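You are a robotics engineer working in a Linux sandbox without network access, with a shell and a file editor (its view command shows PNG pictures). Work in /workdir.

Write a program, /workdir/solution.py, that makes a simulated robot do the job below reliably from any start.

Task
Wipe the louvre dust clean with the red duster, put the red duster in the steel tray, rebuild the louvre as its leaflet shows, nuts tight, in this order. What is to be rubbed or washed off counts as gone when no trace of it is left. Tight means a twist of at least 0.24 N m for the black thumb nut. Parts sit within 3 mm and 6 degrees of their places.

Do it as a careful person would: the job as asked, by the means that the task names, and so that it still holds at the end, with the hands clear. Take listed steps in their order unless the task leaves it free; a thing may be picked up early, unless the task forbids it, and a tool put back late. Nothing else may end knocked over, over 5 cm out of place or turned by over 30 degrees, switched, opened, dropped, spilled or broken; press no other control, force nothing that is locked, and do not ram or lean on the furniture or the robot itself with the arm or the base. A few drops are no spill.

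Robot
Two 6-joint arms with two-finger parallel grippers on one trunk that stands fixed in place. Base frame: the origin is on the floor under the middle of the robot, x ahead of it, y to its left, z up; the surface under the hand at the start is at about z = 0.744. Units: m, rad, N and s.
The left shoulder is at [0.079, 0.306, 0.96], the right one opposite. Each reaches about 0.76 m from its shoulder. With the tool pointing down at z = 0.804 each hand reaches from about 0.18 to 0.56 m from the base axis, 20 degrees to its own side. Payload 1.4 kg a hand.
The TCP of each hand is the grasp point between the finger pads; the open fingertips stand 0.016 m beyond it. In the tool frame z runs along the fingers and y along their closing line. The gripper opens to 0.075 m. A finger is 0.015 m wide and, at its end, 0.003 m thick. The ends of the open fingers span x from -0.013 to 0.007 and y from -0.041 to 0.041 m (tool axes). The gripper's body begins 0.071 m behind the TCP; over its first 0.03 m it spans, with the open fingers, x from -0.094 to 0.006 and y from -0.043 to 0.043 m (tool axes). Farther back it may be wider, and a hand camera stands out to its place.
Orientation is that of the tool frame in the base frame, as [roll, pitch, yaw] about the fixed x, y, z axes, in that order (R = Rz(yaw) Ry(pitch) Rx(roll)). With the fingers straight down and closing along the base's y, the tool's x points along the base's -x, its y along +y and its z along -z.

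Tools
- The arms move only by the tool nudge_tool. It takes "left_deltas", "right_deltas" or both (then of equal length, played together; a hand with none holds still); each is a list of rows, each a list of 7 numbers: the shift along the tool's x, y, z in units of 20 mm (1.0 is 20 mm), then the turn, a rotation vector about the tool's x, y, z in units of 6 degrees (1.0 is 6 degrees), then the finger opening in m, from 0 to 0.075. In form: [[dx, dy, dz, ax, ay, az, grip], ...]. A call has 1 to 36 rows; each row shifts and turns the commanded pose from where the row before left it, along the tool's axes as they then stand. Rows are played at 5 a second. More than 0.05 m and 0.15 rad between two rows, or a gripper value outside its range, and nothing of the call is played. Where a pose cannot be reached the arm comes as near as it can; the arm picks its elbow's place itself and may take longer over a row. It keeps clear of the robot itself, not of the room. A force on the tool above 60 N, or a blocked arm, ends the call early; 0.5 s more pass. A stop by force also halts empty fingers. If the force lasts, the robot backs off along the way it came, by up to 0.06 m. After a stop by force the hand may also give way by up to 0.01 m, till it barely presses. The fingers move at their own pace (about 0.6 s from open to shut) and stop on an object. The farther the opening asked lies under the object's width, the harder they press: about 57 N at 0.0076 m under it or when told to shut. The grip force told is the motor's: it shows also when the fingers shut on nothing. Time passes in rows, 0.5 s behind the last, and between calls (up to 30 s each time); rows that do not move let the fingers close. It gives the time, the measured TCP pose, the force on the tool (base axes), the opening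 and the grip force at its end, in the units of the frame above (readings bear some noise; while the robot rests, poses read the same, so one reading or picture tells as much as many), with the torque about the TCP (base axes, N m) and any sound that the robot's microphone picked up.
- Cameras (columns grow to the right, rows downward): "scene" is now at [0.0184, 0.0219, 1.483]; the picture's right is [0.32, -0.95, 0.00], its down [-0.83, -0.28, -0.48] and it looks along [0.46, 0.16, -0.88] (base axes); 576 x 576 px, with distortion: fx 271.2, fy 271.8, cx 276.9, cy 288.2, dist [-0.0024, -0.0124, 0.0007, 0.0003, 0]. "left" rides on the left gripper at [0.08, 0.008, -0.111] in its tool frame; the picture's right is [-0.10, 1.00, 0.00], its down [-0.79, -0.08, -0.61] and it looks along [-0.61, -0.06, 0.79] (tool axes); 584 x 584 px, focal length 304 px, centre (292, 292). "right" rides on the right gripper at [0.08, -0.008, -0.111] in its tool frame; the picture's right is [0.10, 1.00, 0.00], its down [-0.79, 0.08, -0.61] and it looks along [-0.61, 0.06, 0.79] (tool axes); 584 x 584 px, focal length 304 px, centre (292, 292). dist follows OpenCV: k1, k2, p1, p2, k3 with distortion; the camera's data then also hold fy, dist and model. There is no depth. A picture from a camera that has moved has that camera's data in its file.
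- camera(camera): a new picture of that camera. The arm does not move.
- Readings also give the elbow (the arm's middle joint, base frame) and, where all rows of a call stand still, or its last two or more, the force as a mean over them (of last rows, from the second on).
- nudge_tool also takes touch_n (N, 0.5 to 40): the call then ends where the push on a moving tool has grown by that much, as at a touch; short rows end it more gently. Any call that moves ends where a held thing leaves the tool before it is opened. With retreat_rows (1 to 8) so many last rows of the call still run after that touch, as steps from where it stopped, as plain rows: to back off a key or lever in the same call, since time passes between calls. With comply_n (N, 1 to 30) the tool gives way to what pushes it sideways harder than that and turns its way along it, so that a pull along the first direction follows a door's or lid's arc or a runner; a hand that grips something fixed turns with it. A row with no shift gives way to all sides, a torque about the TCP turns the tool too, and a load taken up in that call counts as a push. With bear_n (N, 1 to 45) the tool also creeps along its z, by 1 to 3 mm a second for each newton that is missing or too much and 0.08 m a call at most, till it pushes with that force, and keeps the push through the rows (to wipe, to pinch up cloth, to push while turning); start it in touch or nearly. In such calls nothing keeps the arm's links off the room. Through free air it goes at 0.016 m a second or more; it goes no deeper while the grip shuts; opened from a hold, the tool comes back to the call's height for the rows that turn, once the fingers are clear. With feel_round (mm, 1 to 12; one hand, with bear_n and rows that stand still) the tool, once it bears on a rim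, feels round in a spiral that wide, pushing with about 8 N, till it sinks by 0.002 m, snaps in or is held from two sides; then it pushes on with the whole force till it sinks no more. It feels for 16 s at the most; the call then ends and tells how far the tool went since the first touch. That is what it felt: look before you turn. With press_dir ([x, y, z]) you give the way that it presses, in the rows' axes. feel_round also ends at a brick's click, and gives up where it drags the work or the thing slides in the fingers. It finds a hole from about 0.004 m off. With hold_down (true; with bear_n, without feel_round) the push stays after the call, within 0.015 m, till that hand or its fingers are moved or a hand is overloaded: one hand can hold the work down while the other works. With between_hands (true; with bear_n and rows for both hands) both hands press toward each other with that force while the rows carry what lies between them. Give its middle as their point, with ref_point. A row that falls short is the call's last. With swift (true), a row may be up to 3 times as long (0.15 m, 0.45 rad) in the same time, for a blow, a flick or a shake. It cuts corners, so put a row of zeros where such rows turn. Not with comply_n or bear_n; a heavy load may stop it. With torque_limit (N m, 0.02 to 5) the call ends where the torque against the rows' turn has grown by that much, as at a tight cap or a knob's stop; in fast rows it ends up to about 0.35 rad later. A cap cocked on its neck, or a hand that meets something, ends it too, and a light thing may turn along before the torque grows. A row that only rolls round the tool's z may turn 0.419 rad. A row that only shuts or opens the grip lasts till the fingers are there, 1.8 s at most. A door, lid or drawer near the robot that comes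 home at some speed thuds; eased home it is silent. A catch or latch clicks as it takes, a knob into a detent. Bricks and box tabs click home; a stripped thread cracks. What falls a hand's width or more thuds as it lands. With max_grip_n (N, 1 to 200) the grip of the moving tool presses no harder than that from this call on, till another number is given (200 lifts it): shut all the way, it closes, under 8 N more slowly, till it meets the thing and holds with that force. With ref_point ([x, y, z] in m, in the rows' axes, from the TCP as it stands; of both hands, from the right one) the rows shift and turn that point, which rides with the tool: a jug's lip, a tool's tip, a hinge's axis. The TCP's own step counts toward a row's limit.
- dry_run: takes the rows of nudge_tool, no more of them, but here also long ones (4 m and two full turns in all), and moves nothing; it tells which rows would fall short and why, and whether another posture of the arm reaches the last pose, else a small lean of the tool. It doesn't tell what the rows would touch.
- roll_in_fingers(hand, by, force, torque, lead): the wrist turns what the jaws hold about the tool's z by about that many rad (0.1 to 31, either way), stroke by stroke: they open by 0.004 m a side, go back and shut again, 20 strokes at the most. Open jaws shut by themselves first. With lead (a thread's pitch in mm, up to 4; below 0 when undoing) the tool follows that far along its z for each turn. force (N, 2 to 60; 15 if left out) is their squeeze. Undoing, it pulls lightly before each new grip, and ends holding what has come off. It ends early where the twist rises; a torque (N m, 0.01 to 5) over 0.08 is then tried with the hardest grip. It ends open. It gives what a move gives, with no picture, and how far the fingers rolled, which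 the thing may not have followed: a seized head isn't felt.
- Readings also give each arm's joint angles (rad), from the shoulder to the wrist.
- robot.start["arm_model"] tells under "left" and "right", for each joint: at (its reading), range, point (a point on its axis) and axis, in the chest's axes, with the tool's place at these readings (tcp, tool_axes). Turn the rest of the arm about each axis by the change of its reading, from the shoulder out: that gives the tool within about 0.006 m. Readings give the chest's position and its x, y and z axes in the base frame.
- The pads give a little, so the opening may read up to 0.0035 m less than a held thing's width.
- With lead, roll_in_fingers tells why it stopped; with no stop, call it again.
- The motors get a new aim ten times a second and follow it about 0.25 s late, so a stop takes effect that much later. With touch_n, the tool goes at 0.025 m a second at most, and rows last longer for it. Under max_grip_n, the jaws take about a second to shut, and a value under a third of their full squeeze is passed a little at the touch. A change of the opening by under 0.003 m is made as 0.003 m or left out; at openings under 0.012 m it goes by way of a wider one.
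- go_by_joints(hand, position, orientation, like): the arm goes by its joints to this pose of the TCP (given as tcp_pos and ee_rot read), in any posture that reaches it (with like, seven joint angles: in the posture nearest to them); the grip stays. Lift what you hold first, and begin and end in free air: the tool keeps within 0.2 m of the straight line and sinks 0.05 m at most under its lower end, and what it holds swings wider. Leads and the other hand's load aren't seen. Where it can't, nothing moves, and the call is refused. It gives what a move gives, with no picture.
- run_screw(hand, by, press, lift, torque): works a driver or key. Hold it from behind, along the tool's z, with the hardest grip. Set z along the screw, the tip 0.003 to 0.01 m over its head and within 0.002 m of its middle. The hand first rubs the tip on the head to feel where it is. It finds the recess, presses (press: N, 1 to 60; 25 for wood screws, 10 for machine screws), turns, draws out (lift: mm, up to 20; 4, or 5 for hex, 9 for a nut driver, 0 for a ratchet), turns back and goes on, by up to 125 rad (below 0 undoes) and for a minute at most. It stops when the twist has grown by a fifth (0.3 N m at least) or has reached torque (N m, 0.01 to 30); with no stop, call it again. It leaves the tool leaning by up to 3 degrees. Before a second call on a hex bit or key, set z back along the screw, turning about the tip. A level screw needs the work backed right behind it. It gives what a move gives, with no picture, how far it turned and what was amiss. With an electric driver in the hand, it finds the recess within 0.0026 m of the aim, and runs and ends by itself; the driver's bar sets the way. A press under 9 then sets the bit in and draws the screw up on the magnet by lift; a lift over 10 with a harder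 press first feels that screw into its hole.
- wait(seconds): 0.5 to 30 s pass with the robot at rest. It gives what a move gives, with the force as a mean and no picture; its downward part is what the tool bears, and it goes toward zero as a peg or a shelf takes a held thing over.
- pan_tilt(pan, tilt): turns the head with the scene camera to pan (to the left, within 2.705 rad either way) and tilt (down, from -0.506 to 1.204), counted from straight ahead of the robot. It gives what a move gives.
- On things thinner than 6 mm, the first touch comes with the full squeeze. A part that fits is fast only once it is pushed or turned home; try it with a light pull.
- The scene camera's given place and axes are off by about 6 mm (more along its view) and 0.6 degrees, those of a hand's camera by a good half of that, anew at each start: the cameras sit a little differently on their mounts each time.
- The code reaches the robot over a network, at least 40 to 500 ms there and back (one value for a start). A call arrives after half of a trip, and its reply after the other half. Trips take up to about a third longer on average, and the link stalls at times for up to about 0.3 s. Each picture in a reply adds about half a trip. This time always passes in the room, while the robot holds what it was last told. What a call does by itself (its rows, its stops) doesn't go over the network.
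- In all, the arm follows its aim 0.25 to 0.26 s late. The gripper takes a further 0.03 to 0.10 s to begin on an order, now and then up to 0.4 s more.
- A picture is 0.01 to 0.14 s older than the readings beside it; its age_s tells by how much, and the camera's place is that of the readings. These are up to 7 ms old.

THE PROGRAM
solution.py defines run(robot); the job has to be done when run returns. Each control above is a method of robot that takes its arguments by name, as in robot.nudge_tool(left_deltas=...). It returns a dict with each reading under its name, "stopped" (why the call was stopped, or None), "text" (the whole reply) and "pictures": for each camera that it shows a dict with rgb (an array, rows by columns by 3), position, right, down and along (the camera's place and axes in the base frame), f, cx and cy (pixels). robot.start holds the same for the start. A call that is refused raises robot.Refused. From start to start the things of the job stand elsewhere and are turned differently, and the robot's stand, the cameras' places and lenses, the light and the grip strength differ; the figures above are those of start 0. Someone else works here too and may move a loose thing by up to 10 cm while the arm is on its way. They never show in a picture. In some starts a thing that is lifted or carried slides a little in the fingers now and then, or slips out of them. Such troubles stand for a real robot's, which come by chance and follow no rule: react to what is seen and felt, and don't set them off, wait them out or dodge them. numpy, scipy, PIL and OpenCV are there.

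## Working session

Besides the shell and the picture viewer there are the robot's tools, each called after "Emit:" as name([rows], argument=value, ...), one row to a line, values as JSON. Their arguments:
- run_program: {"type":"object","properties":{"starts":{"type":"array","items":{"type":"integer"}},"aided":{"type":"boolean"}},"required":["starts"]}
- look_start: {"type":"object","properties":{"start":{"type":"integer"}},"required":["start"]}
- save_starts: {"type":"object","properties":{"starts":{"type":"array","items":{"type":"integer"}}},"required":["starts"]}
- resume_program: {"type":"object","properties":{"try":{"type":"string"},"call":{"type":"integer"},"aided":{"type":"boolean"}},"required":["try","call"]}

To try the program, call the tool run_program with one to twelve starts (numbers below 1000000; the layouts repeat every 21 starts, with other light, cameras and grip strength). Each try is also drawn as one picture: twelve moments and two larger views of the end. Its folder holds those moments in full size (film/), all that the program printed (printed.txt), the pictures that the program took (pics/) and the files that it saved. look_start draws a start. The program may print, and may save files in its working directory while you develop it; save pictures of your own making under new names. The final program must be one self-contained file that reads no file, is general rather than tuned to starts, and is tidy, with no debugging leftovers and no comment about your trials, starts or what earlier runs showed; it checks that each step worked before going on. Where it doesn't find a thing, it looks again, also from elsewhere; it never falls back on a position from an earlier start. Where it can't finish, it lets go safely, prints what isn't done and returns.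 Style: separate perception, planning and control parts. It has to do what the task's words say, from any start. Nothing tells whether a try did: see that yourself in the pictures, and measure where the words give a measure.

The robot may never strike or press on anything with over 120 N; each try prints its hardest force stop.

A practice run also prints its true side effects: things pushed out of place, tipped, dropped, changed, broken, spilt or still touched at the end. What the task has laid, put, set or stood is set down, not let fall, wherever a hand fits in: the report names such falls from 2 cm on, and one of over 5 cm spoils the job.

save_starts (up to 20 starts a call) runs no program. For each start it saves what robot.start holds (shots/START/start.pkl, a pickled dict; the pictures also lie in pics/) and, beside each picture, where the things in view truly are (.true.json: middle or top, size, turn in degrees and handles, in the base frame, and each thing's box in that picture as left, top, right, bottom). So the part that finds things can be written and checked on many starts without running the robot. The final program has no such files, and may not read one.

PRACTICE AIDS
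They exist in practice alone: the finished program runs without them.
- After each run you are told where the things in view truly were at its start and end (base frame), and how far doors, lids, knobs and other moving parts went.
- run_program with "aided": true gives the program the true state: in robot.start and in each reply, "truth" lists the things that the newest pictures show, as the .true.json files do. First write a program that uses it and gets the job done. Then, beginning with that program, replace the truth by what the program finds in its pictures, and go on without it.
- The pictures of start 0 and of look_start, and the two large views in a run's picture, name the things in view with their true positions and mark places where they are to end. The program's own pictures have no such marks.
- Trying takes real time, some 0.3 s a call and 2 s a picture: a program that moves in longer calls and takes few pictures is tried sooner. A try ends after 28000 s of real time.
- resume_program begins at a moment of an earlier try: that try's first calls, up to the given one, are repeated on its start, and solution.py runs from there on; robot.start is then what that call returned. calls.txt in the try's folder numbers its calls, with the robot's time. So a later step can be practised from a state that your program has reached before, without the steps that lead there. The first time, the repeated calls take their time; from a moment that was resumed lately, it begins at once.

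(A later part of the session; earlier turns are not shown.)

```bash
cd /workdir && cat src/85_handling.py
```

```text
# ======================================================================================================
# Control: taking parts up and fitting them
# ======================================================================================================


class Seat:
    """How a kind of part goes into its place, and where an end of it may stay (aside, up) if it does not.

    Lengths are in mm, and heights count from where the part ends.
    """

    def __init__(self, part, tones, misfits, clear, entry, rest=0, play=0.8, bias=0, leads_with=0, pitch=0, shown_at=0):
        self.part, self.tones, self.pitch = part, tones, pitch * DEG
        self.misfits = [np.array([0, aside, up]) * MM for aside, up in misfits]
        self.clear, self.entry, self.rest, self.play, self.bias, self.shown_at = np.array([clear, entry, rest, play, bias, shown_at]) * MM
        self.key = pose([leads_with * MM, 0, -part.size[2]])

    def holds(self, goal, place):
        """Whether a part that is seen at this place is down in the seat."""
        ends = ends_of(self.part, inv(goal) @ place)
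        misses = ends[ends[:, 0].argsort()] - ends_of(self.part, pose())
        return bool((np.abs(misses[:, :2]) < (0.009, 0.004)).all() and misses[:, 2].max() < max(0.0045, self.clear / 4))


SEATS = {seat.part: seat for seat in (
    Seat(VANE, ["light", "yellow"], [(0, 26)], clear=26, entry=22, play=1.1, bias=1.4, shown_at=15),
    Seat(BAR, ["dark", "bluish"], [(0, 8), (5, 8), (-5, 8)], clear=8, entry=8, shown_at=-14),
    Seat(STRIP, ["bluish", "dark"], [(0, 20), (20, 0), (-20, 0)], clear=20, entry=18.5, leads_with=-148.5, pitch=-4),
    Seat(NUT, ["dark"], [], clear=14, entry=14, rest=5.5, bias=0.8))}


class Fitter:
    """Takes rigid parts up, sets them down and works them into their seats."""

    SAG = 0.012
    BEFORE_GRASP = [(-25, 0, 60), (-25, 0, 80), (-10, 0, 60), (0, 0, 60), (0, 0, 80), (0, 0, 100)]
    AFTER_RELEASE = np.array([(ahead, aside, up) for aside in (100, 70, 40) for up in (60, 90) for ahead in (-15, 10, -45)])

    def __init__(self, workplace):
        self.workplace, self.room = workplace, workplace.room
        self.grasp = self.in_hand = None
        self.misgrasps = self.misfits = 0

    @property
    def holding(self):
        if self.grasp is None:
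            return False
        width, height = self.grasp.thing.part.size[1:]
        return 0.45 * width < self.grasp.arm.opening < 1.35 * width + height * abs(self.grasp.hold[2, 1])

    def seen_again(self, thing, picture):
        """All things of this kind that a picture shows round the place of this one."""
        if not thing.astray:
            return self.workplace.take_stock(picture, [thing.part], self.room.area_round(place_of(thing.place), 0.11 + thing.part.size[0] / 2))
        fit = Fit(picture, thing.part, thing.place, spread((0.3, 0.5, 1), (3, 3, 1)), tones=SEATS[thing.part].tones + ["off table"])
        if fit.share < 0.45:
            return []
        thing.place = fit.place
        self.room.things.append(thing)
        return [thing]

    def look_closely(self, plan):
        """The thing that a plan is for, as the hand's camera sees it from just above, or else from farther off."""
        arm, thing = plan.arm, plan.thing
        self.workplace.use(arm)
        self.workplace.travel(arm, lookout(self.room, arm.calibration, plan.tool, self.BEFORE_GRASP), grip=Hand.OPEN)
        self.room.things.remove(thing)
        found = self.seen_again(thing, self.workplace.picture(arm))
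        found = found or self.seen_again(thing, self.workplace.look(arm, thing.box().corners(), nearest=0.2))
        if not found:
            self.workplace.refute(thing)
            raise Trouble(f"the {thing.part.name} is not where it was seen")
        return min(found, key=lambda other: norm(place_of(inv(thing.place) @ other.place) / thing.part.size))

    def plan(self, things, goals):
        """A grasp for one of the goals; else one for a stopover; else a drag. Also tells whether it is the first."""
        part, arms = things[0].part, self.workplace.arms
        direct = plan = best_grasp(self.room, arms, things, goals)
        places = stopovers(self.room, arms, part, goals) if np.isinf(plan.cost) else []
        if places:
            plan = best_grasp(self.room, arms, things, places, rough=True)
        if np.isinf(plan.cost) and part is NUT:
            plan = best_drag(self.room, arms, things, lambda nut: best_grasp(self.room, arms, [nut], goals + places).cost < 4)
        if np.isinf(plan.cost):
            self.room.things = [thing for thing in self.room.things if thing not in things]
            raise Trouble(f"no hand can get at the {part.name}")
        return plan, plan is direct

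    def take(self, things, goals):
        """Picks up the handiest of these things in such a way that it can go to one of the goals."""
        viewed = []
        for _ in range(12):
            plan, direct = self.plan(things, goals)
            alike = [arm is plan.arm and norm(untwist(inv(tool) @ plan.tool) * np.repeat([0.03, 1], 3)) < 0.03 for arm, tool in viewed]
            if not any(alike[-1:]):
                viewed.append((plan.arm, plan.tool))
                planned_for, plan.thing = plan.thing.place, self.look_closely(plan)
                things = [plan.thing]
                if not any(alike) or np.abs(ends_of(plan.thing.part, plan.thing.place) - ends_of(plan.thing.part, planned_for)).max() > 0.012:
                    continue
            if direct:
                return self.pick(plan)
            if isinstance(plan, Drag):
                plan.arm.drag(plan.tool, plan.way)
                plan.thing.place = shifted(plan.thing.place, 0.8 * plan.way)
            else:
                self.pick(plan)
                self.set_down()
            viewed = []
        raise Trouble(f"the {things[0].part.name} does not come to hand")

    def pick(self, grasp):
        arm, thing, tool = grasp.arm, grasp.thing, raised(grasp.tool, -0.002 * min(self.misgrasps, 2))
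        above = raised(tool, grasp.grip.depth + 0.01)
        arm.glide(raised(tool, HOVER - 0.01), grasp.grip.opening, step=0.01)
        arm.glide(above, step=0.008)
        arm.settle(above, 0.0015)
        for _ in range(2):
            arm.press(tool)
            if abs(arm.miss(tool)[5]) < 0.002:
                break
        arm.set_fingers(0, grasp.grip.force)
        self.grasp, self.room.held, self.misfits = grasp, thing, 0
        self.misgrasps = 0 if self.holding else self.misgrasps + 1
        self.in_hand = grasp.grip.between_pads(inv(arm.tool) @ thing.place @ grasp.turn, arm.opening)
        if self.holding:
            self.room.bare_stands += [(thing.part, box) for box in thing.stand]
            thing.stand = []
            arm.glide(raised(tool, HOVER), step=0.008)
        if not self.holding:
            raise Trouble(f"the fingers did not get the {thing.part.name}")

    def carry(self, height):
        """Brings the part over its goal and looks how it sits in the fingers. Tells whether it is seen there."""
        arm, part, tool = self.grasp.arm, self.grasp.thing.part, self.grasp.goal @ inv(self.in_hand)
        seat = SEATS[part]
        tool = shifted(tool, seat.shown_at * self.grasp.goal[:3, 0])
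        self.workplace.travel(arm, raised(tool, max(height + 0.02, 0.055)), apply(self.in_hand, part.skin() - self.SAG * UP))
        for lift in (0, 0.008):
            arm.glide(raised(tool, height + lift), step=0.008)
            picture = self.workplace.picture(arm)
            if not self.holding:
                raise Trouble(f"the {part.name} has slipped out of the fingers")
            place = held_place(picture, part, arm.tool @ self.in_hand, arm.tool @ pose(Grip.PAD), seat.tones, 0.04 if lift or self.misfits else 0.022)
            if place is not None:
                self.in_hand = inv(arm.tool) @ place
                return True
        return False

    def set_down(self):
        """Lowers the part onto a flat place."""
        self.carry(0.025)
        self.grasp.arm.glide(raised(self.grasp.goal @ inv(self.in_hand), 0.025))
        self.grasp.arm.press(raised(self.grasp.goal @ inv(self.in_hand), self.grasp.overhang - 0.002))
        self.release()

    def put_back(self):
        """Sets the part down where it was taken from, to be looked for anew."""
        thing = self.grasp.thing
        self.grasp.goal = thing.place @ self.grasp.turn
        self.set_down()
        self.room.lose(thing)

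    def put_aside(self):
        """Sets the part down at a stopover that this grasp reaches, or else where it was taken from."""
        arm, thing = self.grasp.arm, self.grasp.thing
        places = [place @ turn for place in stopovers(self.room, self.workplace.arms, thing.part, [self.grasp.goal]) for turn in self.grasp.grip.turns]
        places = np.array([thing.place @ self.grasp.turn] + places)
        costs = hand_costs(self.room, arm.calibration, raised(places @ inv(self.in_hand), self.grasp.overhang + 0.005), arm.opening + 0.008, [thing])
        self.grasp.goal = places[np.argmin(np.r_[10, costs[1:]])]
        self.set_down()

    def rake(self, nut, is_handy, goal):
        """Draws a far nut nearer with a trim strip, and puts the strip down on the way to its goal."""
        strokes = rake_strokes(self.room, nut, is_handy)
        if not strokes:
            raise Trouble("a nut cannot be drawn within reach")
        self.take(self.room.all_of(STRIP), [place for place, _ in strokes])
        _, way = min(strokes, key=lambda stroke: norm(place_of(stroke[0]) - place_of(self.grasp.goal)))
        self.carry(0.04)
        self.grasp.arm.drag(raised(self.grasp.goal @ inv(self.in_hand), -0.003), way)
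        self.room.things.remove(nut)
        self.grasp.goal = goal
        self.put_aside()

    def insert(self):
        """Works the part into its seat. Tells whether it has gone in far enough to be let go."""
        arm, seat = self.grasp.arm, SEATS[self.grasp.thing.part]
        key, hold = self.grasp.goal @ seat.key, inv(self.in_hand @ seat.key)
        entering, point = key @ pose([seat.bias, 0, 0], rot_about(1, seat.pitch)) @ hold, place_of(inv(hold))
        self.misfits += 1
        arm.poise(raised(entering, seat.clear + 0.004), point, seat.play)
        if not self.work_in(entering, point, seat):
            return False
        if seat.part is STRIP:
            return self.swing_onto_far_stud(key, hold)
        arm.press(raised(entering, seat.rest - 0.003))
        if arm.miss(entering)[5] > seat.rest + 0.003:
            arm.play(arm.led(shifted(entering, np.c_[np.tile(circle(0.003, count=6), (2, 1)), np.full(12, seat.rest - 0.003)])))
            arm.press(raised(entering, seat.rest - 0.003))
        return self.holding and arm.miss(entering)[5] < seat.clear - 0.001

    def work_in(self, tool, point, seat):
        """Presses the part past the height at which it enters its seat; where it stays on top, it feels round ever wider."""
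        arm = self.grasp.arm
        for reach in (0, 0.004) if seat.part is NUT else (0, 0.004, 0.007):
            if reach:
                arm.comb(raised(tool, arm.miss(tool)[5] + 0.001), point, reach)
            arm.press(shifted(tool, np.r_[bool(reach) * arm.miss(tool)[3:5], seat.entry - 0.01]))
            miss = (apply(arm.tool, [point]) - apply(tool, [point]))[0]
            if miss[2] < seat.entry - 0.0048:
                return norm(miss[:2]) < (0.006 if seat.part is NUT else 0.009) and miss[2] > seat.rest - 0.003
        return miss[2] < seat.entry - 0.0015 if seat.part is BAR else self.is_caught(tool, point)

    def is_caught(self, tool, point):
        """Whether the seat keeps a point of the part from moving sideways. A part that has slid in the fingers is in sooner."""
        arm, places = self.grasp.arm, []
        tool, aside = raised(tool, arm.miss(tool)[5] + 0.001), 0.008 * self.grasp.goal[:3, 1]
        for side in (1, -1, 0):
            arm.press(shifted(tool, side * aside), step=0.004)
            places.append(apply(arm.tool, [point])[0])
        return norm(places[0] - places[1]) < 0.007

    def swing_onto_far_stud(self, key, hold):
        """With the strip on its near stud, swings it about that stud until it is seen to lie flat and straight."""
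        arm, low = self.grasp.arm, raised(key, 0.001)
        arm.press(low @ hold)
        for swing, along in ((1.0, 0), (1.5, 0.002), (2.0, -0.002), (2.6, 0)):
            yaws = swing * DEG * np.sin(np.arange(1, 17) * np.pi / 8)
            arm.play(arm.led(low @ flat_pose(along, 0, 0, yaws) @ hold))
            fit = Fit(self.workplace.picture(arm), STRIP, self.grasp.goal, spread((0.5, 2.5, 1.2), 0.7), key, tones=SEATS[STRIP].tones)
            if fit.share > 0.45 and fit.place[2, 3] - self.grasp.goal[2, 3] < 0.0075:
                return abs(fit.motion[2]) < 1.8 * DEG
        return False

    def release(self):
        arm, thing = self.grasp.arm, self.grasp.thing
        arm.play([arm.q, arm.q], [arm.grip, thing.part.size[1] + 0.009])
        thing.place, thing.astray = self.grasp.goal, thing.part is not NUT or self.grasp.goal[2, 3] > TABLE + 0.018
        self.grasp = self.room.held = None
        arm.glide(raised(arm.tool, 0.04), step=0.008)

    def sits_right(self, arm, tool, part, goal, rest=0.0):
        """Looks at a seat from both sides of the tool pose that served it. Tells whether the part is down in it."""
        seat, pictures = SEATS[part], []
        self.workplace.use(arm)
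        for side in (1, -1):
            view = lookout(self.room, arm.calibration, tool, self.AFTER_RELEASE * [1, side, 1], steeply=True)
            self.workplace.travel(arm, view, grip=Hand.OPEN)
            pictures.append(self.workplace.picture(arm))
        self.room.things = [thing for thing in self.room.things if not (thing.part is part and SEARCHES[part].overlap(goal, thing.place))]
        screens = [thing.box() for thing in self.room.things if thing.fitted]
        seen = seated_place(pictures, part, raised(goal, rest), seat.misfits, seat.tones, screens)
        if seen is None or not seat.holds(raised(goal, rest), seen):
            hunted = self.workplace.hunt(arm, part, goal, pictures)
            seen = seen if hunted is None else hunted
        if seen is None:
            return False
        fitted = seat.holds(raised(goal, rest), seen)
        self.room.things.append(Thing(part, goal if fitted else seen, fitted, not fitted))
        return fitted


class NutDriver:
    """Turns a nut down its stud stroke by stroke. The light grip slips before it could harm the thread."""

    RUNNING_GRIP, TIGHTENING_GRIP = 20, 50
    SEATED, TIGHT = 0.14, 0.45
    ROW_TURN = 0.25

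    def __init__(self, workplace, nut):
        self.turning = min((Turning(workplace.room, arm, nut) for arm in workplace.arms),
                           key=lambda turning: turning.cost + 0.4 * turning.arm.parked)
        if np.isinf(self.turning.cost):
            raise Trouble("no hand can turn the nut")
        self.arm, self.yaw = self.turning.arm, (self.turning.first + self.turning.last) / 2
        workplace.use(self.arm)
        workplace.travel(self.arm, raised(self.turning.tools(self.yaw), HOVER), grip=Hand.OPEN)
        workplace.picture(self.arm)
        self.arm.glide(raised(self.turning.tools(self.yaw), 0.025), Turning.OPENING, step=0.008)
        self.arm.settle(raised(self.turning.tools(self.yaw), 0.025), 0.002)
        self.arm.press(self.turning.tools(self.yaw))

    def sweep(self, start, end):
        return np.linspace(start, end, int(abs(end - start) / self.ROW_TURN) + 2)[1:]

    def stroke(self, start, end, force):
        """Opens, goes round to the start, shuts and turns to the end. Tells whether the nut held back."""
        back, forth = np.r_[self.yaw, self.sweep(self.yaw, start)], np.r_[start, self.sweep(start, end)]
        joints = self.arm.led(self.turning.tools(np.r_[back, forth]))
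        joints[0] = self.arm.aimed_joints
        grips = np.r_[np.full(len(back), Turning.OPENING), np.zeros(len(forth))]
        slipped = not self.arm.play(joints, grips, may_stop=True, swift=True, max_grip_n=force)
        self.yaw = min(forth, key=lambda yaw: norm(self.arm.miss(self.turning.tools(yaw))[:3]))
        return slipped or self.arm.moment[2] > self.SEATED

    def tighten(self):
        """Turns on in small steps with a firm grip. Tells whether the nut stood the twist that makes it tight."""
        start = min(self.turning.first, (self.turning.first + self.turning.last) / 2 + 0.35)
        self.stroke(start, start, self.TIGHTENING_GRIP)
        for _ in range(7):
            yaws = np.linspace(self.yaw, self.yaw - 0.11, 4)[1:]
            self.arm.play(self.arm.led(self.turning.tools(yaws)), may_stop=True)
            self.yaw = yaws[-1]
            if self.arm.moment[2] > self.TIGHT:
                return True
        return False

    def run_down(self):
        first, last = self.turning.first, self.turning.last
        strokes = range(int(9 * 2 * np.pi / (first - last)))
        tight = any(self.stroke(first, last, self.RUNNING_GRIP) and self.tighten() for _ in strokes) or self.tighten()
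        self.arm.play([self.arm.q, self.arm.q], [self.arm.grip, Turning.OPENING], may_stop=True)
        self.arm.glide(raised(self.arm.tool, 0.04), Turning.OPENING, step=0.008)
        return tight


# ======================================================================================================
# Control: working with the duster
# ======================================================================================================


class Wiper:
    """Pinches the duster up, wipes with it and lays it down."""

    ALOFT = 0.14
    LANES = np.array([(128, -132), (128, 132), (138, 132), (138, -132), (146, -132), (146, 132), (133, 132), (133, -132)]) * MM

    def __init__(self, workplace):
        self.workplace, self.room, self.arm = workplace, workplace.room, None

    def aloft(self, tool):
        return within_reach(self.arm.calibration, raised(tool, self.ALOFT - tool[2, 3]))

    def load(self):
        hanging = place_of(self.arm.tool) + np.array([(0.04, 0, -0.1), (-0.04, 0, -0.1), (0, 0.04, -0.1), (0, -0.04, -0.1)])
        return apply(inv(self.arm.tool), hanging)

    def has_duster(self):
        """Whether the duster hangs from the fingers; if not, where it lies is no longer known."""
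        if self.arm is not None and self.arm.opening < 0.002:
            picture = self.workplace.picture(self.arm)
            red = picture.share_of("red", apply(self.arm.tool, np.stack(grid((0.012, 0.018), span(0.006, 0.003), [0.016]), -1)))
            if not red or red < 0.3:
                self.room.things.remove(self.room.held)
                self.arm = self.room.held = None
        return self.arm is not None

    def pinches(self, cloth):
        return {arm: Pinch(self.room, arm, cloth) for arm in self.workplace.arms}

    def is_handy(self, cloth):
        return min(pinch.cost for pinch in self.pinches(cloth).values()) < 1.3

    def drawn_near(self):
        """Finds the duster, and draws it nearer if a hand could at best pinch its hem."""
        for drags_left in (2, 1, 0):
            self.workplace.find({DUSTER: 1})
            cloths = self.room.all_of(DUSTER)
            if not cloths:
                raise Trouble("the duster is not to be found")
            drag = drags_left and not self.is_handy(cloths[0]) and best_drag(self.room, self.workplace.arms, cloths, self.is_handy)
            if not drag or np.isinf(drag.cost):
                return cloths[0]
            self.come_over(drag.arm, drag.tool, drag.thing)
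            drag.arm.drag(drag.tool, drag.way)
            self.room.things.remove(drag.thing)

    def come_over(self, arm, tool, cloth):
        self.workplace.use(arm)
        self.workplace.travel(arm, within_reach(arm.calibration, raised(tool, 0.09)), grip=Hand.OPEN)
        red = self.workplace.picture(arm).share_of("red", cloth.points[norm(cloth.points - place_of(tool)) < 0.06])
        if red is not None and red < 0.65:
            self.room.things.remove(cloth)
            raise Trouble("the duster is not where it was seen")

    def take(self, pinch):
        arm, cloth = pinch.arm, pinch.cloth
        if np.isinf(pinch.cost):
            self.room.things.remove(cloth)
            raise Trouble("no hand can get at the duster")
        self.come_over(arm, pinch.tool, cloth)
        arm.glide(raised(pinch.tool, 0.05), Pinch.OPENING, step=0.01)
        arm.press(pinch.tool)
        arm.set_fingers(0)
        self.arm, self.room.held = arm, cloth
        arm.glide(raised(pinch.tool, HOVER), step=0.012)
        arm.glide(self.aloft(pinch.tool), step=0.02)
        if not self.has_duster():
            raise Trouble("the fingers did not get the duster")

    def fetch_for(self, points):
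        """Gets the duster into a hand that reaches these points, by way of the other hand if need be."""
        costs = {arm: leaning(self.room, arm, points)[1] for arm in self.workplace.arms}
        if np.isinf(min(costs.values())):
            raise Trouble("no hand reaches there with the duster")
        for _ in range(3):
            if not self.has_duster():
                pinches = self.pinches(self.drawn_near())
                self.take(pinches[min(pinches, key=lambda arm: pinches[arm].cost + min(costs[arm], 12))])
            if np.isfinite(costs[self.arm]):
                return
            self.lay(self.meeting_place())
        raise Trouble("the duster cannot be handed over")

    def meeting_place(self):
        """Where this hand can lay the duster down and the other can pinch it up."""
        other = self.workplace.other(self.arm)
        spots = free_spots(self.room, [arm.calibration for arm in self.workplace.arms], 0.05, most=8)
        loose = [thing.box() for thing in self.room.things if thing.part is not DUSTER]
        spots += [spot for spot in np.array([(0, v, TABLE) for v in (-0.06, -0.03, 0, 0.03)]) if self.room.distance(spot[None, None], loose)[0] > 0.045]
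        costs = [leaning(self.room, self.arm, [spot + 0.02 * UP])[1] + Pinch(self.room, other, Cloth(spot[None], np.ones(1))).cost for spot in spots]
        if not np.isfinite(costs).any():
            raise Trouble("there is no place to hand the duster over")
        return spots[np.argmin(costs)]

    def lay(self, spot):
        """Lowers the duster onto a spot, lets go and looks where it lies."""
        arm, tips = self.arm, spot + 0.02 * UP
        tool = on_fingertips(tips, leaning(self.room, arm, [tips])[0])
        self.workplace.travel(arm, self.aloft(tool), self.load())
        arm.glide(raised(tool, HOVER), step=0.015)
        arm.press(tool, step=0.01)
        arm.set_fingers(0.035)
        self.room.things.remove(self.room.held)
        arm.glide(raised(tool, HOVER), Hand.OPEN, step=0.01)
        arm.glide(self.aloft(tool), step=0.02)
        self.arm = self.room.held = None
        self.workplace.overview([DUSTER, TRAY])

    def stroke_ends(self):
        return np.c_[self.LANES, np.full(len(self.LANES), 0.008)]

    def wipe(self, depth):
        """Lands the duster on the far rail so that it trails inward, and strokes to and fro along the band."""
        arm = self.arm
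        axes = leaning(self.room, arm, self.stroke_ends())[0]
        self.workplace.travel(arm, self.aloft(on_fingertips(np.array([0.06, -0.06, 0]), axes)), self.load())
        arm.press(on_fingertips(np.r_[self.LANES[0], 0.012], axes), step=0.015)
        path = np.vstack([np.linspace(a, b, int(norm(b - a) / 0.02) + 2)[1:] for a, b in zip(self.LANES, self.LANES[1:])])
        arm.play(arm.led(on_fingertips(np.c_[path, np.full(len(path), -depth)], axes)))
        arm.glide(self.aloft(arm.tool), step=0.02)

    def dust_left(self):
        """Looks at the band from several places, past the duster. Tells whether any dust shows."""
        clean, dusty = np.zeros(len(BAND)), np.zeros(len(BAND))
        for v in (-0.07, 0.07, -0.13, 0.13, 0.0):
            if ((clean > 0) & (clean >= dusty)).mean() > 0.997:
                break
            joints, _ = viewpoint(self.room, self.arm.calibration, self.arm.q, [(0.15, v, 0)], nearest=0.2, gap=0.01, load=self.load())
            if joints is not None:
                self.arm.play(self.workplace.way_to(self.arm, joints, self.load()))
                seen, dust = dust_in(self.workplace.picture(self.arm))
                clean, dusty = clean + (seen & ~dust), dusty + dust
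        return (dusty > clean).sum() > 5
```

```bash
cd /workdir && cat src/50_finding.py src/55_strays.py
```

```text
# ======================================================================================================
# Perception: finding things
# ======================================================================================================

BARE_FRAME = np.array([(u, v, 0) for u in range(-60, 61, 10) for v in (-158, -150, 150, 158)]
                      + [(u, v, 0) for u in (107, 113) for v in range(-150, 151, 10)]) * MM
BARE_TABLE = np.array([(u, v, -36) for u in (-135, -40, 0, 40, 225) for v in range(-110, 111, 10)]) * MM
WORK_AREA = (-0.22, 0.64, -0.72, 0.72)


def find_frame(picture):
    """The frame's pose in the base frame from a scene picture, or None."""
    view = TopView(picture, 0.744 - TABLE, (0.1, 0.8, -0.6, 0.8), 0.005)
    whiteness = picture.rgb.min(2)
    whiteness = np.clip(whiteness / np.percentile(view.read(whiteness)[view.seen], 95), 0, 1)
    rails = [(-103, -75, -165, 165), (75, 119, -165, 165), (-103, 158, -165, -132), (-103, 158, 132, 165)]
    places = view.matches(whiteness, rails, [(-130, 185, -190, 190)], span(45, 3) * DEG, 0.1, (20, 20), 4)
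    fits = [Fit(picture, FRAME, place, spread((0.6, 0.6, 2), (6, 6, 10))) for place in places]
    best = max(fits, key=lambda fit: fit.matched, default=None)
    return best.place if best and best.matched > 0.6 * best.total else None


def white_in(picture, screens):
    """The colour of the frame's top in this picture, or None if too little of it shows."""
    points = BARE_FRAME[picture.shows(BARE_FRAME, screens)]
    if len(points) < 12:
        return None
    colours = picture.read(picture.raw, picture.project(points))
    white = np.median(colours[colours.sum(1) >= np.median(colours.sum(1))], 0)
    return white / white.mean() if 60 < white.max() < 248 else None


def opened(mask, cells):
    return cv2.morphologyEx(mask.astype(np.uint8), cv2.MORPH_OPEN, np.ones((cells, cells), np.uint8)) > 0


def closed(mask, cells):
    return cv2.morphologyEx(mask.astype(np.uint8), cv2.MORPH_CLOSE, np.ones((cells, cells), np.uint8)) > 0


def largest_patch(mask):
    labels, count = ndimage.label(mask)
    return labels == np.bincount(labels[mask]).argmax() if count else mask


def find_furniture(picture):
    """The table's extent, and blocks for the leaflet that leans on it behind the frame."""
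    view = TopView(picture, TABLE, WORK_AREA, 0.004)
    hue = cv2.GaussianBlur(view.read(hue_of(picture)), (0, 0), 1)
    own_hue = np.median(picture.read(hue_of(picture), picture.project(BARE_TABLE[picture.shows(BARE_TABLE, FRAME_BLOCKS)])), 0)
    green = norm(hue - own_hue) < 0.42 * norm(own_hue)
    cells = view.points[opened(green & (view.points[..., 0] > -0.1), 5)]
    table = np.array([-0.16, np.percentile(cells[:, 0], 99.9), *np.percentile(cells[:, 1], [0.05, 99.95])])
    light = picture.tone("light")
    return table, find_leaflet(picture, light > 1.25 * np.median(view.read(light)[green]), max(table[1], 0.4))


def find_leaflet(picture, bright, far_edge):
    """A block for the leaflet, in a list that is empty if no leaflet is seen."""
    view = TopView(picture, TABLE, (0.19, far_edge, -0.6, 0.6), 0.008)
    feet = view.matches(bright, [(0, 140, -215, 215)], [(-40, 140, -270, 270)], span(30, 3) * DEG, 0.25, (60, 60), 2)
    fits = [Fit(picture, LEAFLET, foot @ LEAFLET_LEAN, spread((0.2, 2, 2), (10, 15, 1)), foot) for foot in feet]
    return [Box(fit.place @ pose([0.15, 0, 0.004]), (0.31, 0.445, 0.2)) for fit in sorted(fits, key=lambda fit: -fit.matched)[:1]]


class Search:
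    """How one kind of part is looked for: by its colour in a top view first, then by its edges."""

    def __init__(self, part, colour, least, level, count, step, border, yaws, leans=(0,)):
        self.part, self.colour, self.least, self.level, self.count = part, colour, least, level * MM, count
        self.step, self.yaws, self.leans = step * MM, yaws * DEG, leans
        length, width = part.size[:2] / 2 / MM
        self.inside = [(-length, length, -width, width)]
        self.around = [(-length - border, length + border, -width - border, width + border)]
        self.apart = (1.6 * length, max(1.6 * width, 12))

    def overlap(self, place, other):
        return (np.abs(place_of(inv(place) @ other)[:2]) < np.array(self.apart) * MM).all()

    def rough_places(self, picture, area, most):
        view = TopView(picture, self.level, area, 4 * self.step)
        if not view.seen.any():
            return []
        cells, reach = view.points[view.seen][:, :2], self.part.size[0] / 4 + 0.01
        low, high = np.maximum(cells.min(0) - reach, area[::2]), np.minimum(cells.max(0) + reach, area[1::2])
        view = TopView(picture, self.level, np.c_[low, high].ravel(), self.step, FRAME_BLOCKS)
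        return view.matches(picture.tone(self.colour), self.inside, self.around, self.yaws, self.least, self.apart, most)

    def fit(self, picture, place):
        """The part fitted near a rough place. In a close view a long part has to show an end."""
        fit = Fit(picture, self.part, place, spread((0.1, 0.1, 1.2), (2 + 25 * self.part.size[0], 2 + self.step / MM / 2, 1)))
        if self.part is NUT or fit.share < 0.25 or norm(picture.eye - place_of(place)) > 0.5:
            return fit
        results = []
        for lean in self.leans:
            doubt = spread((len(self.leans) / 2, 0.1, 0.5), (0.5, 1.5, 0.7))
            place = Fit(picture, self.part, fit.place @ pose(rotation=rot_about(0, lean * DEG)), doubt).place
            place, plainness = by_ends([picture], self.part, place, self.part.tones + ["off table"], self.part.size[0] / 5)
            results.append((Fit(picture, self.part, place, doubt / 4), plainness))
        fit, plainness = max(results, key=lambda result: result[0].share + result[1])
        return fit if plainness > 0.5 else None

    def fits(self, picture, area):
        """All such parts within an area, the plainest first."""
        fits, found = filter(None, (self.fit(picture, place) for place in self.rough_places(picture, area, self.count + 4))), []
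        for fit in sorted(filter(self.holds, fits), key=lambda fit: -fit.matched):
            if not any(self.overlap(other.place, fit.place) for other in found):
                found.append(fit)
        return found[:self.count]

    def holds(self, fit):
        """Whether a fit shows enough of the part's edges, its colour all along it and the table round it."""
        if fit.seen < 0.35 * fit.total or fit.share < 0.5:
            return False
        if not len(self.part.stand):
            ring = along_edges(ring_of(rectangle(*self.around[0])), 3 * MM)[0] - self.part.size[2] * UP
            green = fit.picture.share_of("table", apply(fit.place, ring))
            if green is not None and green < 0.4:
                return False
        points = apply(fit.place, self.part.top())
        shares = [fit.picture.share_of(self.colour, piece) for piece in np.split(points, 4)]
        shares = [share for share in shares if share is not None]
        return len(shares) > 1 and np.mean(shares) > self.least and min(shares) > 0.25 * np.mean(shares)


SEARCHES = {search.part: search for search in (
    Search(STRIP, "blue", 0.3, level=-18, count=2, step=4, border=14, yaws=span(40, 2)),
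    Search(VANE, "beige", 0.1, level=-2.5, count=9, step=2, border=6, yaws=span(30, 1.5), leans=(0, -18, 18)),
    Search(BAR, "grey", 0.25, level=-20, count=1, step=3, border=22, yaws=90 + span(60, 2)),
    Search(NUT, "black", 0.25, level=-23, count=4, step=2, border=12, yaws=np.zeros(1)))}


def find_tray(picture, area):
    """The tray's pose, or None. Of all that has its size, it alone is smooth inside, or else holds the duster."""
    view = TopView(picture, TABLE + 0.012, area, 0.004)
    length, width = TRAY.size[:2] / 2 / MM
    roughness = norm(np.dstack(np.gradient(np.log(cv2.GaussianBlur(view.read(picture.tone("light")), (0, 0), 0.7) + 10))))
    roughness[ndimage.binary_dilation(view.read(picture.tone("red")) > 0.5, iterations=2)] = 0
    for place in view.matches(picture.tone("steel") + 0.7 * picture.tone("red"), [(-length, length, -width, width)],
                              [(-length - 16, length + 16, -width - 16, width + 16)], span(88, 4) * DEG, 0.3, (100, 100), 4):
        floor = (np.abs(apply(inv(place), view.points)[..., :2]) < 0.3 * TRAY.size[:2]).all(-1)
        steel = picture.share_of("steel", view.points[TRAY.box(place).distance(view.points) < 0.001])
        if view.seen[floor].sum() * view.step ** 2 > 0.22 * TRAY.size[:2].prod() and np.median(roughness[floor & view.seen]) < 0.04 and steel and steel > 0.15:
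            return raised(place, TABLE + TRAY.size[2] - view.z)
    return None


def find_duster(picture, area):
    """The points of the table that the duster covers and how far each lies from its hem, or None."""
    view = TopView(picture, TABLE + 0.015, area, 0.004)
    red = largest_patch(closed(opened((view.read(picture.tone("red")) > 0.5) & view.seen, 3), 5))
    if red.sum() * view.step ** 2 < 0.004:
        return None
    return view.points[red], ndimage.distance_transform_edt(ndimage.binary_fill_holes(red))[red] * view.step


BAND = np.stack(grid(np.arange(123, 151, 1.5), np.arange(-102, 103, 1.5), [0]), -1) * MM
BAND = BAND[np.abs(BAND[:, 1]) < 0.085 + 0.7 * (BAND[:, 0] - 0.119)]


def dust_in(picture):
    """For each point of the blue band: whether it is seen steeply enough to judge it, and whether it is dusty."""
    pixels = picture.project(BAND)
    near_duster = cv2.dilate(opened(picture.tone("red") > 0.3, 3).astype(np.float32), np.ones((15, 15)))
    steep = picture.eye[2] > 0.6 * norm(picture.eye - BAND)
    seen = picture.shows(BAND) & steep & (picture.read(near_duster, pixels) == 0)
    if seen.sum() < 60:
        return seen & False, seen & False
    tan = picture.read(cv2.GaussianBlur(-hue_of(picture).sum(2), (0, 0), 1.5), pixels)
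    return seen, seen & (tan > min(np.percentile(tan[seen], 40) + 0.2, -0.12))


class Thing:
    """A part and where it was last seen. It is astray if it lies neither in its seat nor as loose parts are laid out."""

    def __init__(self, part, place, fitted=False, astray=False):
        self.part, self.place, self.fitted, self.astray = part, place, fitted, astray
        self.stand = [] if fitted or astray else part.stand_under(place)

    def box(self, margin=0.0):
        return self.part.box(self.place, margin)

    def moved(self, way):
        return Thing(self.part, shifted(self.place, way))

    def is_same_as(self, other):
        search = SEARCHES.get(self.part)
        return search is None or search.count == 1 or search.overlap(self.place, other.place)


class Cloth(Thing):
    def __init__(self, points, hem_distances):
        super().__init__(DUSTER, pose([*points.mean(0)[:2], TABLE + DUSTER.size[2]]))
        self.points, self.hem_distances = points, hem_distances

    def moved(self, way):
        return Cloth(self.points + way, self.hem_distances)

    def lies_in(self, tray, share):
        local = apply(inv(tray.place), self.points)[:, :2]
        return (np.abs(local) < TRAY.size[:2] / 2 + 0.008).all(1).mean() > share and norm(local.mean(0)) < 0.035


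def upright(part, place):
    """The pose that a leaning part takes when it is set upright."""
    foot = apply(place, [-0.7 * part.size[2] * UP])[0]
    return flat_pose(foot[0], foot[1], place[2, 3], yaw_of(place))


def things_in(picture, part, area):
    if part is DUSTER:
        cloth = find_duster(picture, area)
        return [] if cloth is None else [Cloth(*cloth)]
    if part is TRAY:
        place = find_tray(picture, area)
        return [] if place is None else [Thing(TRAY, place)]
    return [Thing(part, upright(part, fit.place)) for fit in SEARCHES[part].fits(picture, area)]


def ends_of(part, place):
    return apply(place, np.outer([-0.5, 0.5], [part.size[0], 0, 0]))


def coincide(part, place, other):
    local = ends_of(part, inv(other) @ place)
    return abs(local[:, 0].mean()) < 0.5 * part.size[0] and (abs(local[:, 1].mean()) if part is NUT else np.abs(local[:, 1]).max()) < 0.016


def fit_to_views(pictures, part, place, doubt, **options):
    """One pose that suits several pictures, and the share of the part's edges that they show there."""
    for picture in pictures:
        fit = Fit(picture, part, place, doubt, **options)
        place, doubt = fit.place, np.linalg.inv(np.linalg.inv(doubt) + fit.information / 4) + spread(0.05, 0.15)
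    fits = [Fit(picture, part, place, spread((0.3, 0.1, 0.1), 0.3), **options) for picture in pictures]
    return place, np.mean([fit.share if fit.seen > 0.15 * fit.total else 0.3 for fit in fits])


def seated_place(pictures, part, goal, misfits, tones, screens):
    """Where a part is seen that should be in its seat, or None. Either end may have missed by one of the misfits."""
    results = []
    for near, far in itertools.product(np.vstack([np.zeros(3), *misfits]), repeat=2):
        if min(near[2], far[2]) > 0.015:
            continue
        _, yaw, pitch = (far - near) / part.size[0]
        missed = near.any() or far.any()
        place = goal @ pose((near + far) / 2, rot_about(2, yaw) @ rot_about(1, -pitch))
        doubt = spread((0.5, min(0.003 / part.size[0] / DEG, 1), 0.25 + 0.5 * missed), (0.7 + 2 * missed, 0.5 + missed, 2))
        place, share = fit_to_views(pictures, part, place, doubt, screens=FRAME_CORE + screens, tones=tones)
        results.append((share - 0.06 * missed, place))
    share, place = max(results, key=lambda result: result[0])
    coloured = part is not STRIP or any((picture.share_of("blue", apply(place, part.top())) or 0) > 0.2 for picture in pictures)
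    return place if share > 0.3 and coloured else None


def held_place(picture, part, place, pads, tones, reach):
    """Where a part is seen in the fingers, or None. It may have slid, and a wide part shows if it has pivoted too."""
    if part is NUT:
        fit = Fit(picture, NUT, place, spread((0.3, 0.7, 0.1), (2.5, 0.4, 0.7)), tones=tones)
        return fit.place if fit.share > 0.45 + 45 * norm(fit.motion[3:]) else None
    results = []
    for pitch in (0, 4, -4, 8, -8):
        doubt = spread((0.3, 1.5 if pitch else 0.7, 0.1), (0.8, 0.4, 0.7))
        fit = Fit(picture, part, pads @ pose(rotation=rot_about(1, pitch * DEG)) @ inv(pads) @ place, doubt, tones=tones)
        guess, plainness = by_ends([picture], part, fit.place, tones, reach)
        fit = Fit(picture, part, guess, doubt / 2, tones=tones)
        results.append((fit.share + 0.3 * plainness - 0.04 * abs(pitch), fit, plainness))
        if results[0][1].share > 0.7 or part is not STRIP:
            break
    _, fit, plainness = max(results, key=lambda result: result[0])
    lacks_end = plainness < 0.1 and picture.shows(ends_of(part, fit.place)).any()
    return fit.place if fit.share > 0.5 and not lacks_end else None


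def laid(part, a, b, roll):
    """The places at which a long part's middle line runs through pairs of points."""
    yaw, rise = np.arctan2((b - a)[:, 1], (b - a)[:, 0]), np.arcsin((b - a)[:, 2] / norm(b - a))
    return pose((a + b) / 2, rot_about(2, yaw) @ rot_about(1, -rise) @ rot_about(0, roll)) @ pose(part.size[2] / 2 * UP)


def rolled(part, place, angle):
    """The place of a part that is rolled over on the spot by a multiple of a right angle."""
    result = place @ pose(-part.size[2] / 2 * UP, rot_about(0, angle)) @ pose(part.size[2] / 2 * UP)
    return raised(result, (np.abs(result[2, 1:3]) - np.abs(place[2, 1:3])) @ part.size[1:] / 2)


def notches_agree(picture, place):
    """How much more a tie bar at this place shows of the vanes' spacing along its lower half than along its upper half."""
    rim, tangents = along_edges(ring_of(rectangle(-5, 5, -16, 0)), 1.5 * MM)
    lines = np.roll(rim, 1, 1)[:, None] + np.outer(np.arange(-125, 126, 2) * MM, [1, 0, 0])
    ray = apply(inv(place), [picture.eye])[0, 1:]
    facing = np.maximum(np.cross(tangents, UP)[:, :2] @ ray / norm(ray), 0)
    light = np.log(picture.read(picture.tone("light"), picture.project(apply(place, lines))) + 10).reshape(len(rim), len(SLOTS), -1)
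    whole = picture.shows(apply(place, lines)).reshape(light.shape).all((0, 2))
    if whole.sum() < 3:
        return 0
    ripple = soft(np.median(light[:, whole] - light[:, whole].mean(2, keepdims=True), 1).std(1), 0.015, 0.06)
    lower, upper = ((ripple * facing)[half].sum() / (facing[half].sum() + 0.3) for half in (rim[:, 1] < -0.008, rim[:, 1] >= -0.008))
    return lower - upper


class Hunt:
    """Looks for a part in several pictures of one place, however it may have come to rest on what stands there."""

    TONES = {BAR: ["not green", "dark", "light"], STRIP: ["bluish", "off table"], NUT: ["dark", "off table"]}
    CONVINCING = {BAR: 1.45, STRIP: 1.0, NUT: 0.56}
    LEVELS = np.arange(TABLE, 0.036, 0.0025)
    CELL, REACH = 0.002, 0.5

    def __init__(self, pictures, part, middle, blocks):
        self.pictures, self.part, self.middle, self.tones = pictures, part, middle[:2], self.TONES[part]
        self.relief = np.full((int(2 * self.REACH / self.CELL),) * 2, TABLE, np.float32)
        for corners in sorted((block.corners() for block in blocks), key=lambda corners: corners[:, 2].max()):
            cv2.fillConvexPoly(self.relief, cv2.convexHull(self.cells(corners).round().astype(np.int32)), corners[:, 2].max())

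    def cells(self, points):
        return (points[..., :2] - self.middle + self.REACH) / self.CELL

    def misfit(self, points, reach):
        """How deep points lie in what stands there, and how far above all that stands within reach of them."""
        lowest, highest = cv2.erode(self.relief, np.ones((5, 5))), cv2.dilate(self.relief, np.ones((int(2 * reach / self.CELL),) * 2))
        return Picture.read(lowest, self.cells(points), TABLE) - points[..., 2], points[..., 2] - Picture.read(highest, self.cells(points), TABLE)

    def sides(self, picture, places, stations, blur):
        """How plainly a long part's two sides show at stations along it, for each of many places; and which are in view."""
        corners = np.stack(grid(stations, (-0.5, 0.5), (0, -1)), -1) * self.part.size
        pixels = picture.project(apply(places, corners)).reshape(len(places), -1, 4, 2)
        normals = picture.normals(place_of(places), places[:, :3, 0])[:, None]
        order = np.argsort((pixels[:, len(stations) // 2] * normals).sum(-1))
        left, right = (picture.agreement(pixels[np.arange(len(places)), :, order[:, corner]], side * normals, self.tones, blur)
                       for corner, side in ((0, 1), (3, -1)))
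        return (left * right) ** 2, picture.shows(apply(places, corners[::4]))

    def ridges(self, picture, roll):
        """Pairs of pixels between which a stretch of a long part may lie."""
        yaws, along, aside = grid(span(89, 2) * DEG, span(0.16, self.part.size[0] / 4), span(0.2, 0.003))
        axes = rot_about(2, yaws)
        middles = np.r_[self.middle, -0.012] + along[:, None] * axes[..., 0] + aside[:, None] * axes[..., 1]
        ends = middles[:, None] + np.array([[-0.35], [0.35]]) * self.part.size[0] * axes[:, None, :, 0]
        ends = ends[picture.shows(middles) | (np.arange(len(ends)) == 0)]
        scores = self.sides(picture, laid(self.part, ends[:, 0], ends[:, 1], roll), span(0.35, 0.05), 2)[0].mean(1)
        for _ in range(16):
            if scores.max() > 0.12:
                a, b = ends[scores.argmax()]
                scores[np.abs(np.cross(ends - a, b - a)[..., 2]).max(1) < 0.012 * norm(b - a)] = 0
                a, b = (end + np.outer(shifts, np.cross(UP, b - a)) for end, shifts in zip((a, b), grid(*[span(0.02, 0.004)] * 2)))
                best = self.sides(picture, laid(self.part, a, b, roll), span(0.35, 0.025), 1.2)[0].mean(1).argmax()
                yield picture.project(np.array([a[best], b[best]]))

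    def at_rest(self, picture, pixels, roll):
        """The resting place along a ridge on which all pictures agree best, after a figure for how well they do."""
        a, b = (picture.on_levels(pixel, levels) for pixel, levels in zip(pixels, grid(self.LEVELS, self.LEVELS)))
        places, stations = laid(self.part, a, b, roll), span(0.9, 0.025)
        plain, shown = np.mean([self.sides(view, places, stations, 1.5) for view in self.pictures], 0)
        width, height = np.abs(rot_about(0, roll) @ self.part.size)[1:]
        keel = apply(places, np.c_[stations, 0 * stations, 0 * stations - 0.5] * self.part.size) - height / 2 * UP
        gains, sunk, aloft = (np.lib.stride_tricks.sliding_window_view(values, 41, 1) for values in (plain - 0.15 * shown, *self.misfit(keel, width / 2 + 0.003)))
        unrest = np.maximum(sunk[..., 1:-1].max(2), np.maximum(aloft[..., :22].min(2), aloft[..., 19:].min(2)))
        scores = 1.5 * gains.mean(2) - (plain - 0.15 * shown).sum(1, keepdims=True) / 82 - 0.35 * soft(unrest, 0.001, 0.012)
        best, shift = np.unravel_index(scores.argmax(), scores.shape)
        return scores.max(), places[best] @ pose([stations[shift + 20] * self.part.size[0], 0, 0])

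    def fitted(self, place, doubt=spread((1, 0.2, 0.4), (0.6, 1, 0.6))):
        return fit_to_views(self.pictures, self.part, place, doubt, screens=FRAME_CORE, tones=self.tones)

    def long_parts(self):
        options = [self.at_rest(picture, pixels, roll) for picture in self.pictures
                   for roll in ([0] if self.part is STRIP else [0, np.pi / 2]) for pixels in self.ridges(picture, roll)]
        for score, place in sorted(options, key=lambda option: -option[0] - self.right_way_up(option[1])[0])[:10]:
            place, plainness = by_ends(self.pictures, self.part, self.fitted(place)[0], self.tones[:2], 0.06 * self.part.size[0])
            agreement, place = self.right_way_up(place)
            place, share = self.fitted(place)
            yield score + share + 0.3 * plainness + agreement - self.CONVINCING[self.part], place

    def right_way_up(self, place):
        """Only the tie bar's sides differ. Tells how well the best of them agrees, and the place that goes with it."""
        if self.part is not BAR:
            return 0, place
        places = [rolled(BAR, place, quarter * np.pi / 2) for quarter in range(4)]
        agreements = [np.mean([notches_agree(picture, place) for picture in self.pictures]) for place in places]
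        return max(agreements), places[np.argmax(agreements)]

    def nuts(self):
        for picture in self.pictures:
            for rough in SEARCHES[NUT].rough_places(picture, np.add.outer(self.middle, [-0.15, 0.15]).ravel(), 14):
                tops = picture.on_levels(picture.project(place_of(rough)), self.LEVELS + NUT.size[2])
                for top in tops[np.abs(self.misfit(tops - NUT.size[2] * UP, 0.008)[1]) < 0.0013]:
                    place = self.fitted(pose(top), spread(0.1, (3, 3, 1)))[0]
                    yield np.sort([self.roundness(view, place) for view in self.pictures])[-2:].mean() - self.CONVINCING[NUT], place

    def roundness(self, picture, place):
        """How plainly a black nut stands out all round at this place."""
        points, tangents = NUT.outline(apply(inv(place), [picture.eye])[0])
        rim = apply(place, points)
        plain = picture.agreement(picture.project(rim), picture.normals(rim, tangents), self.tones, 1.5) * picture.shows(rim, FRAME_CORE)
        return np.mean(plain ** 4) * soft(picture.share_of("black", apply(place, NUT.top())) or 0, 0.1, 0.3)

    def places(self):
        """All convincing places, the best first."""
        options = sorted(self.nuts() if self.part is NUT else self.long_parts(), key=lambda option: -option[0])
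        return [place for merit, place in options if merit > 0]
```

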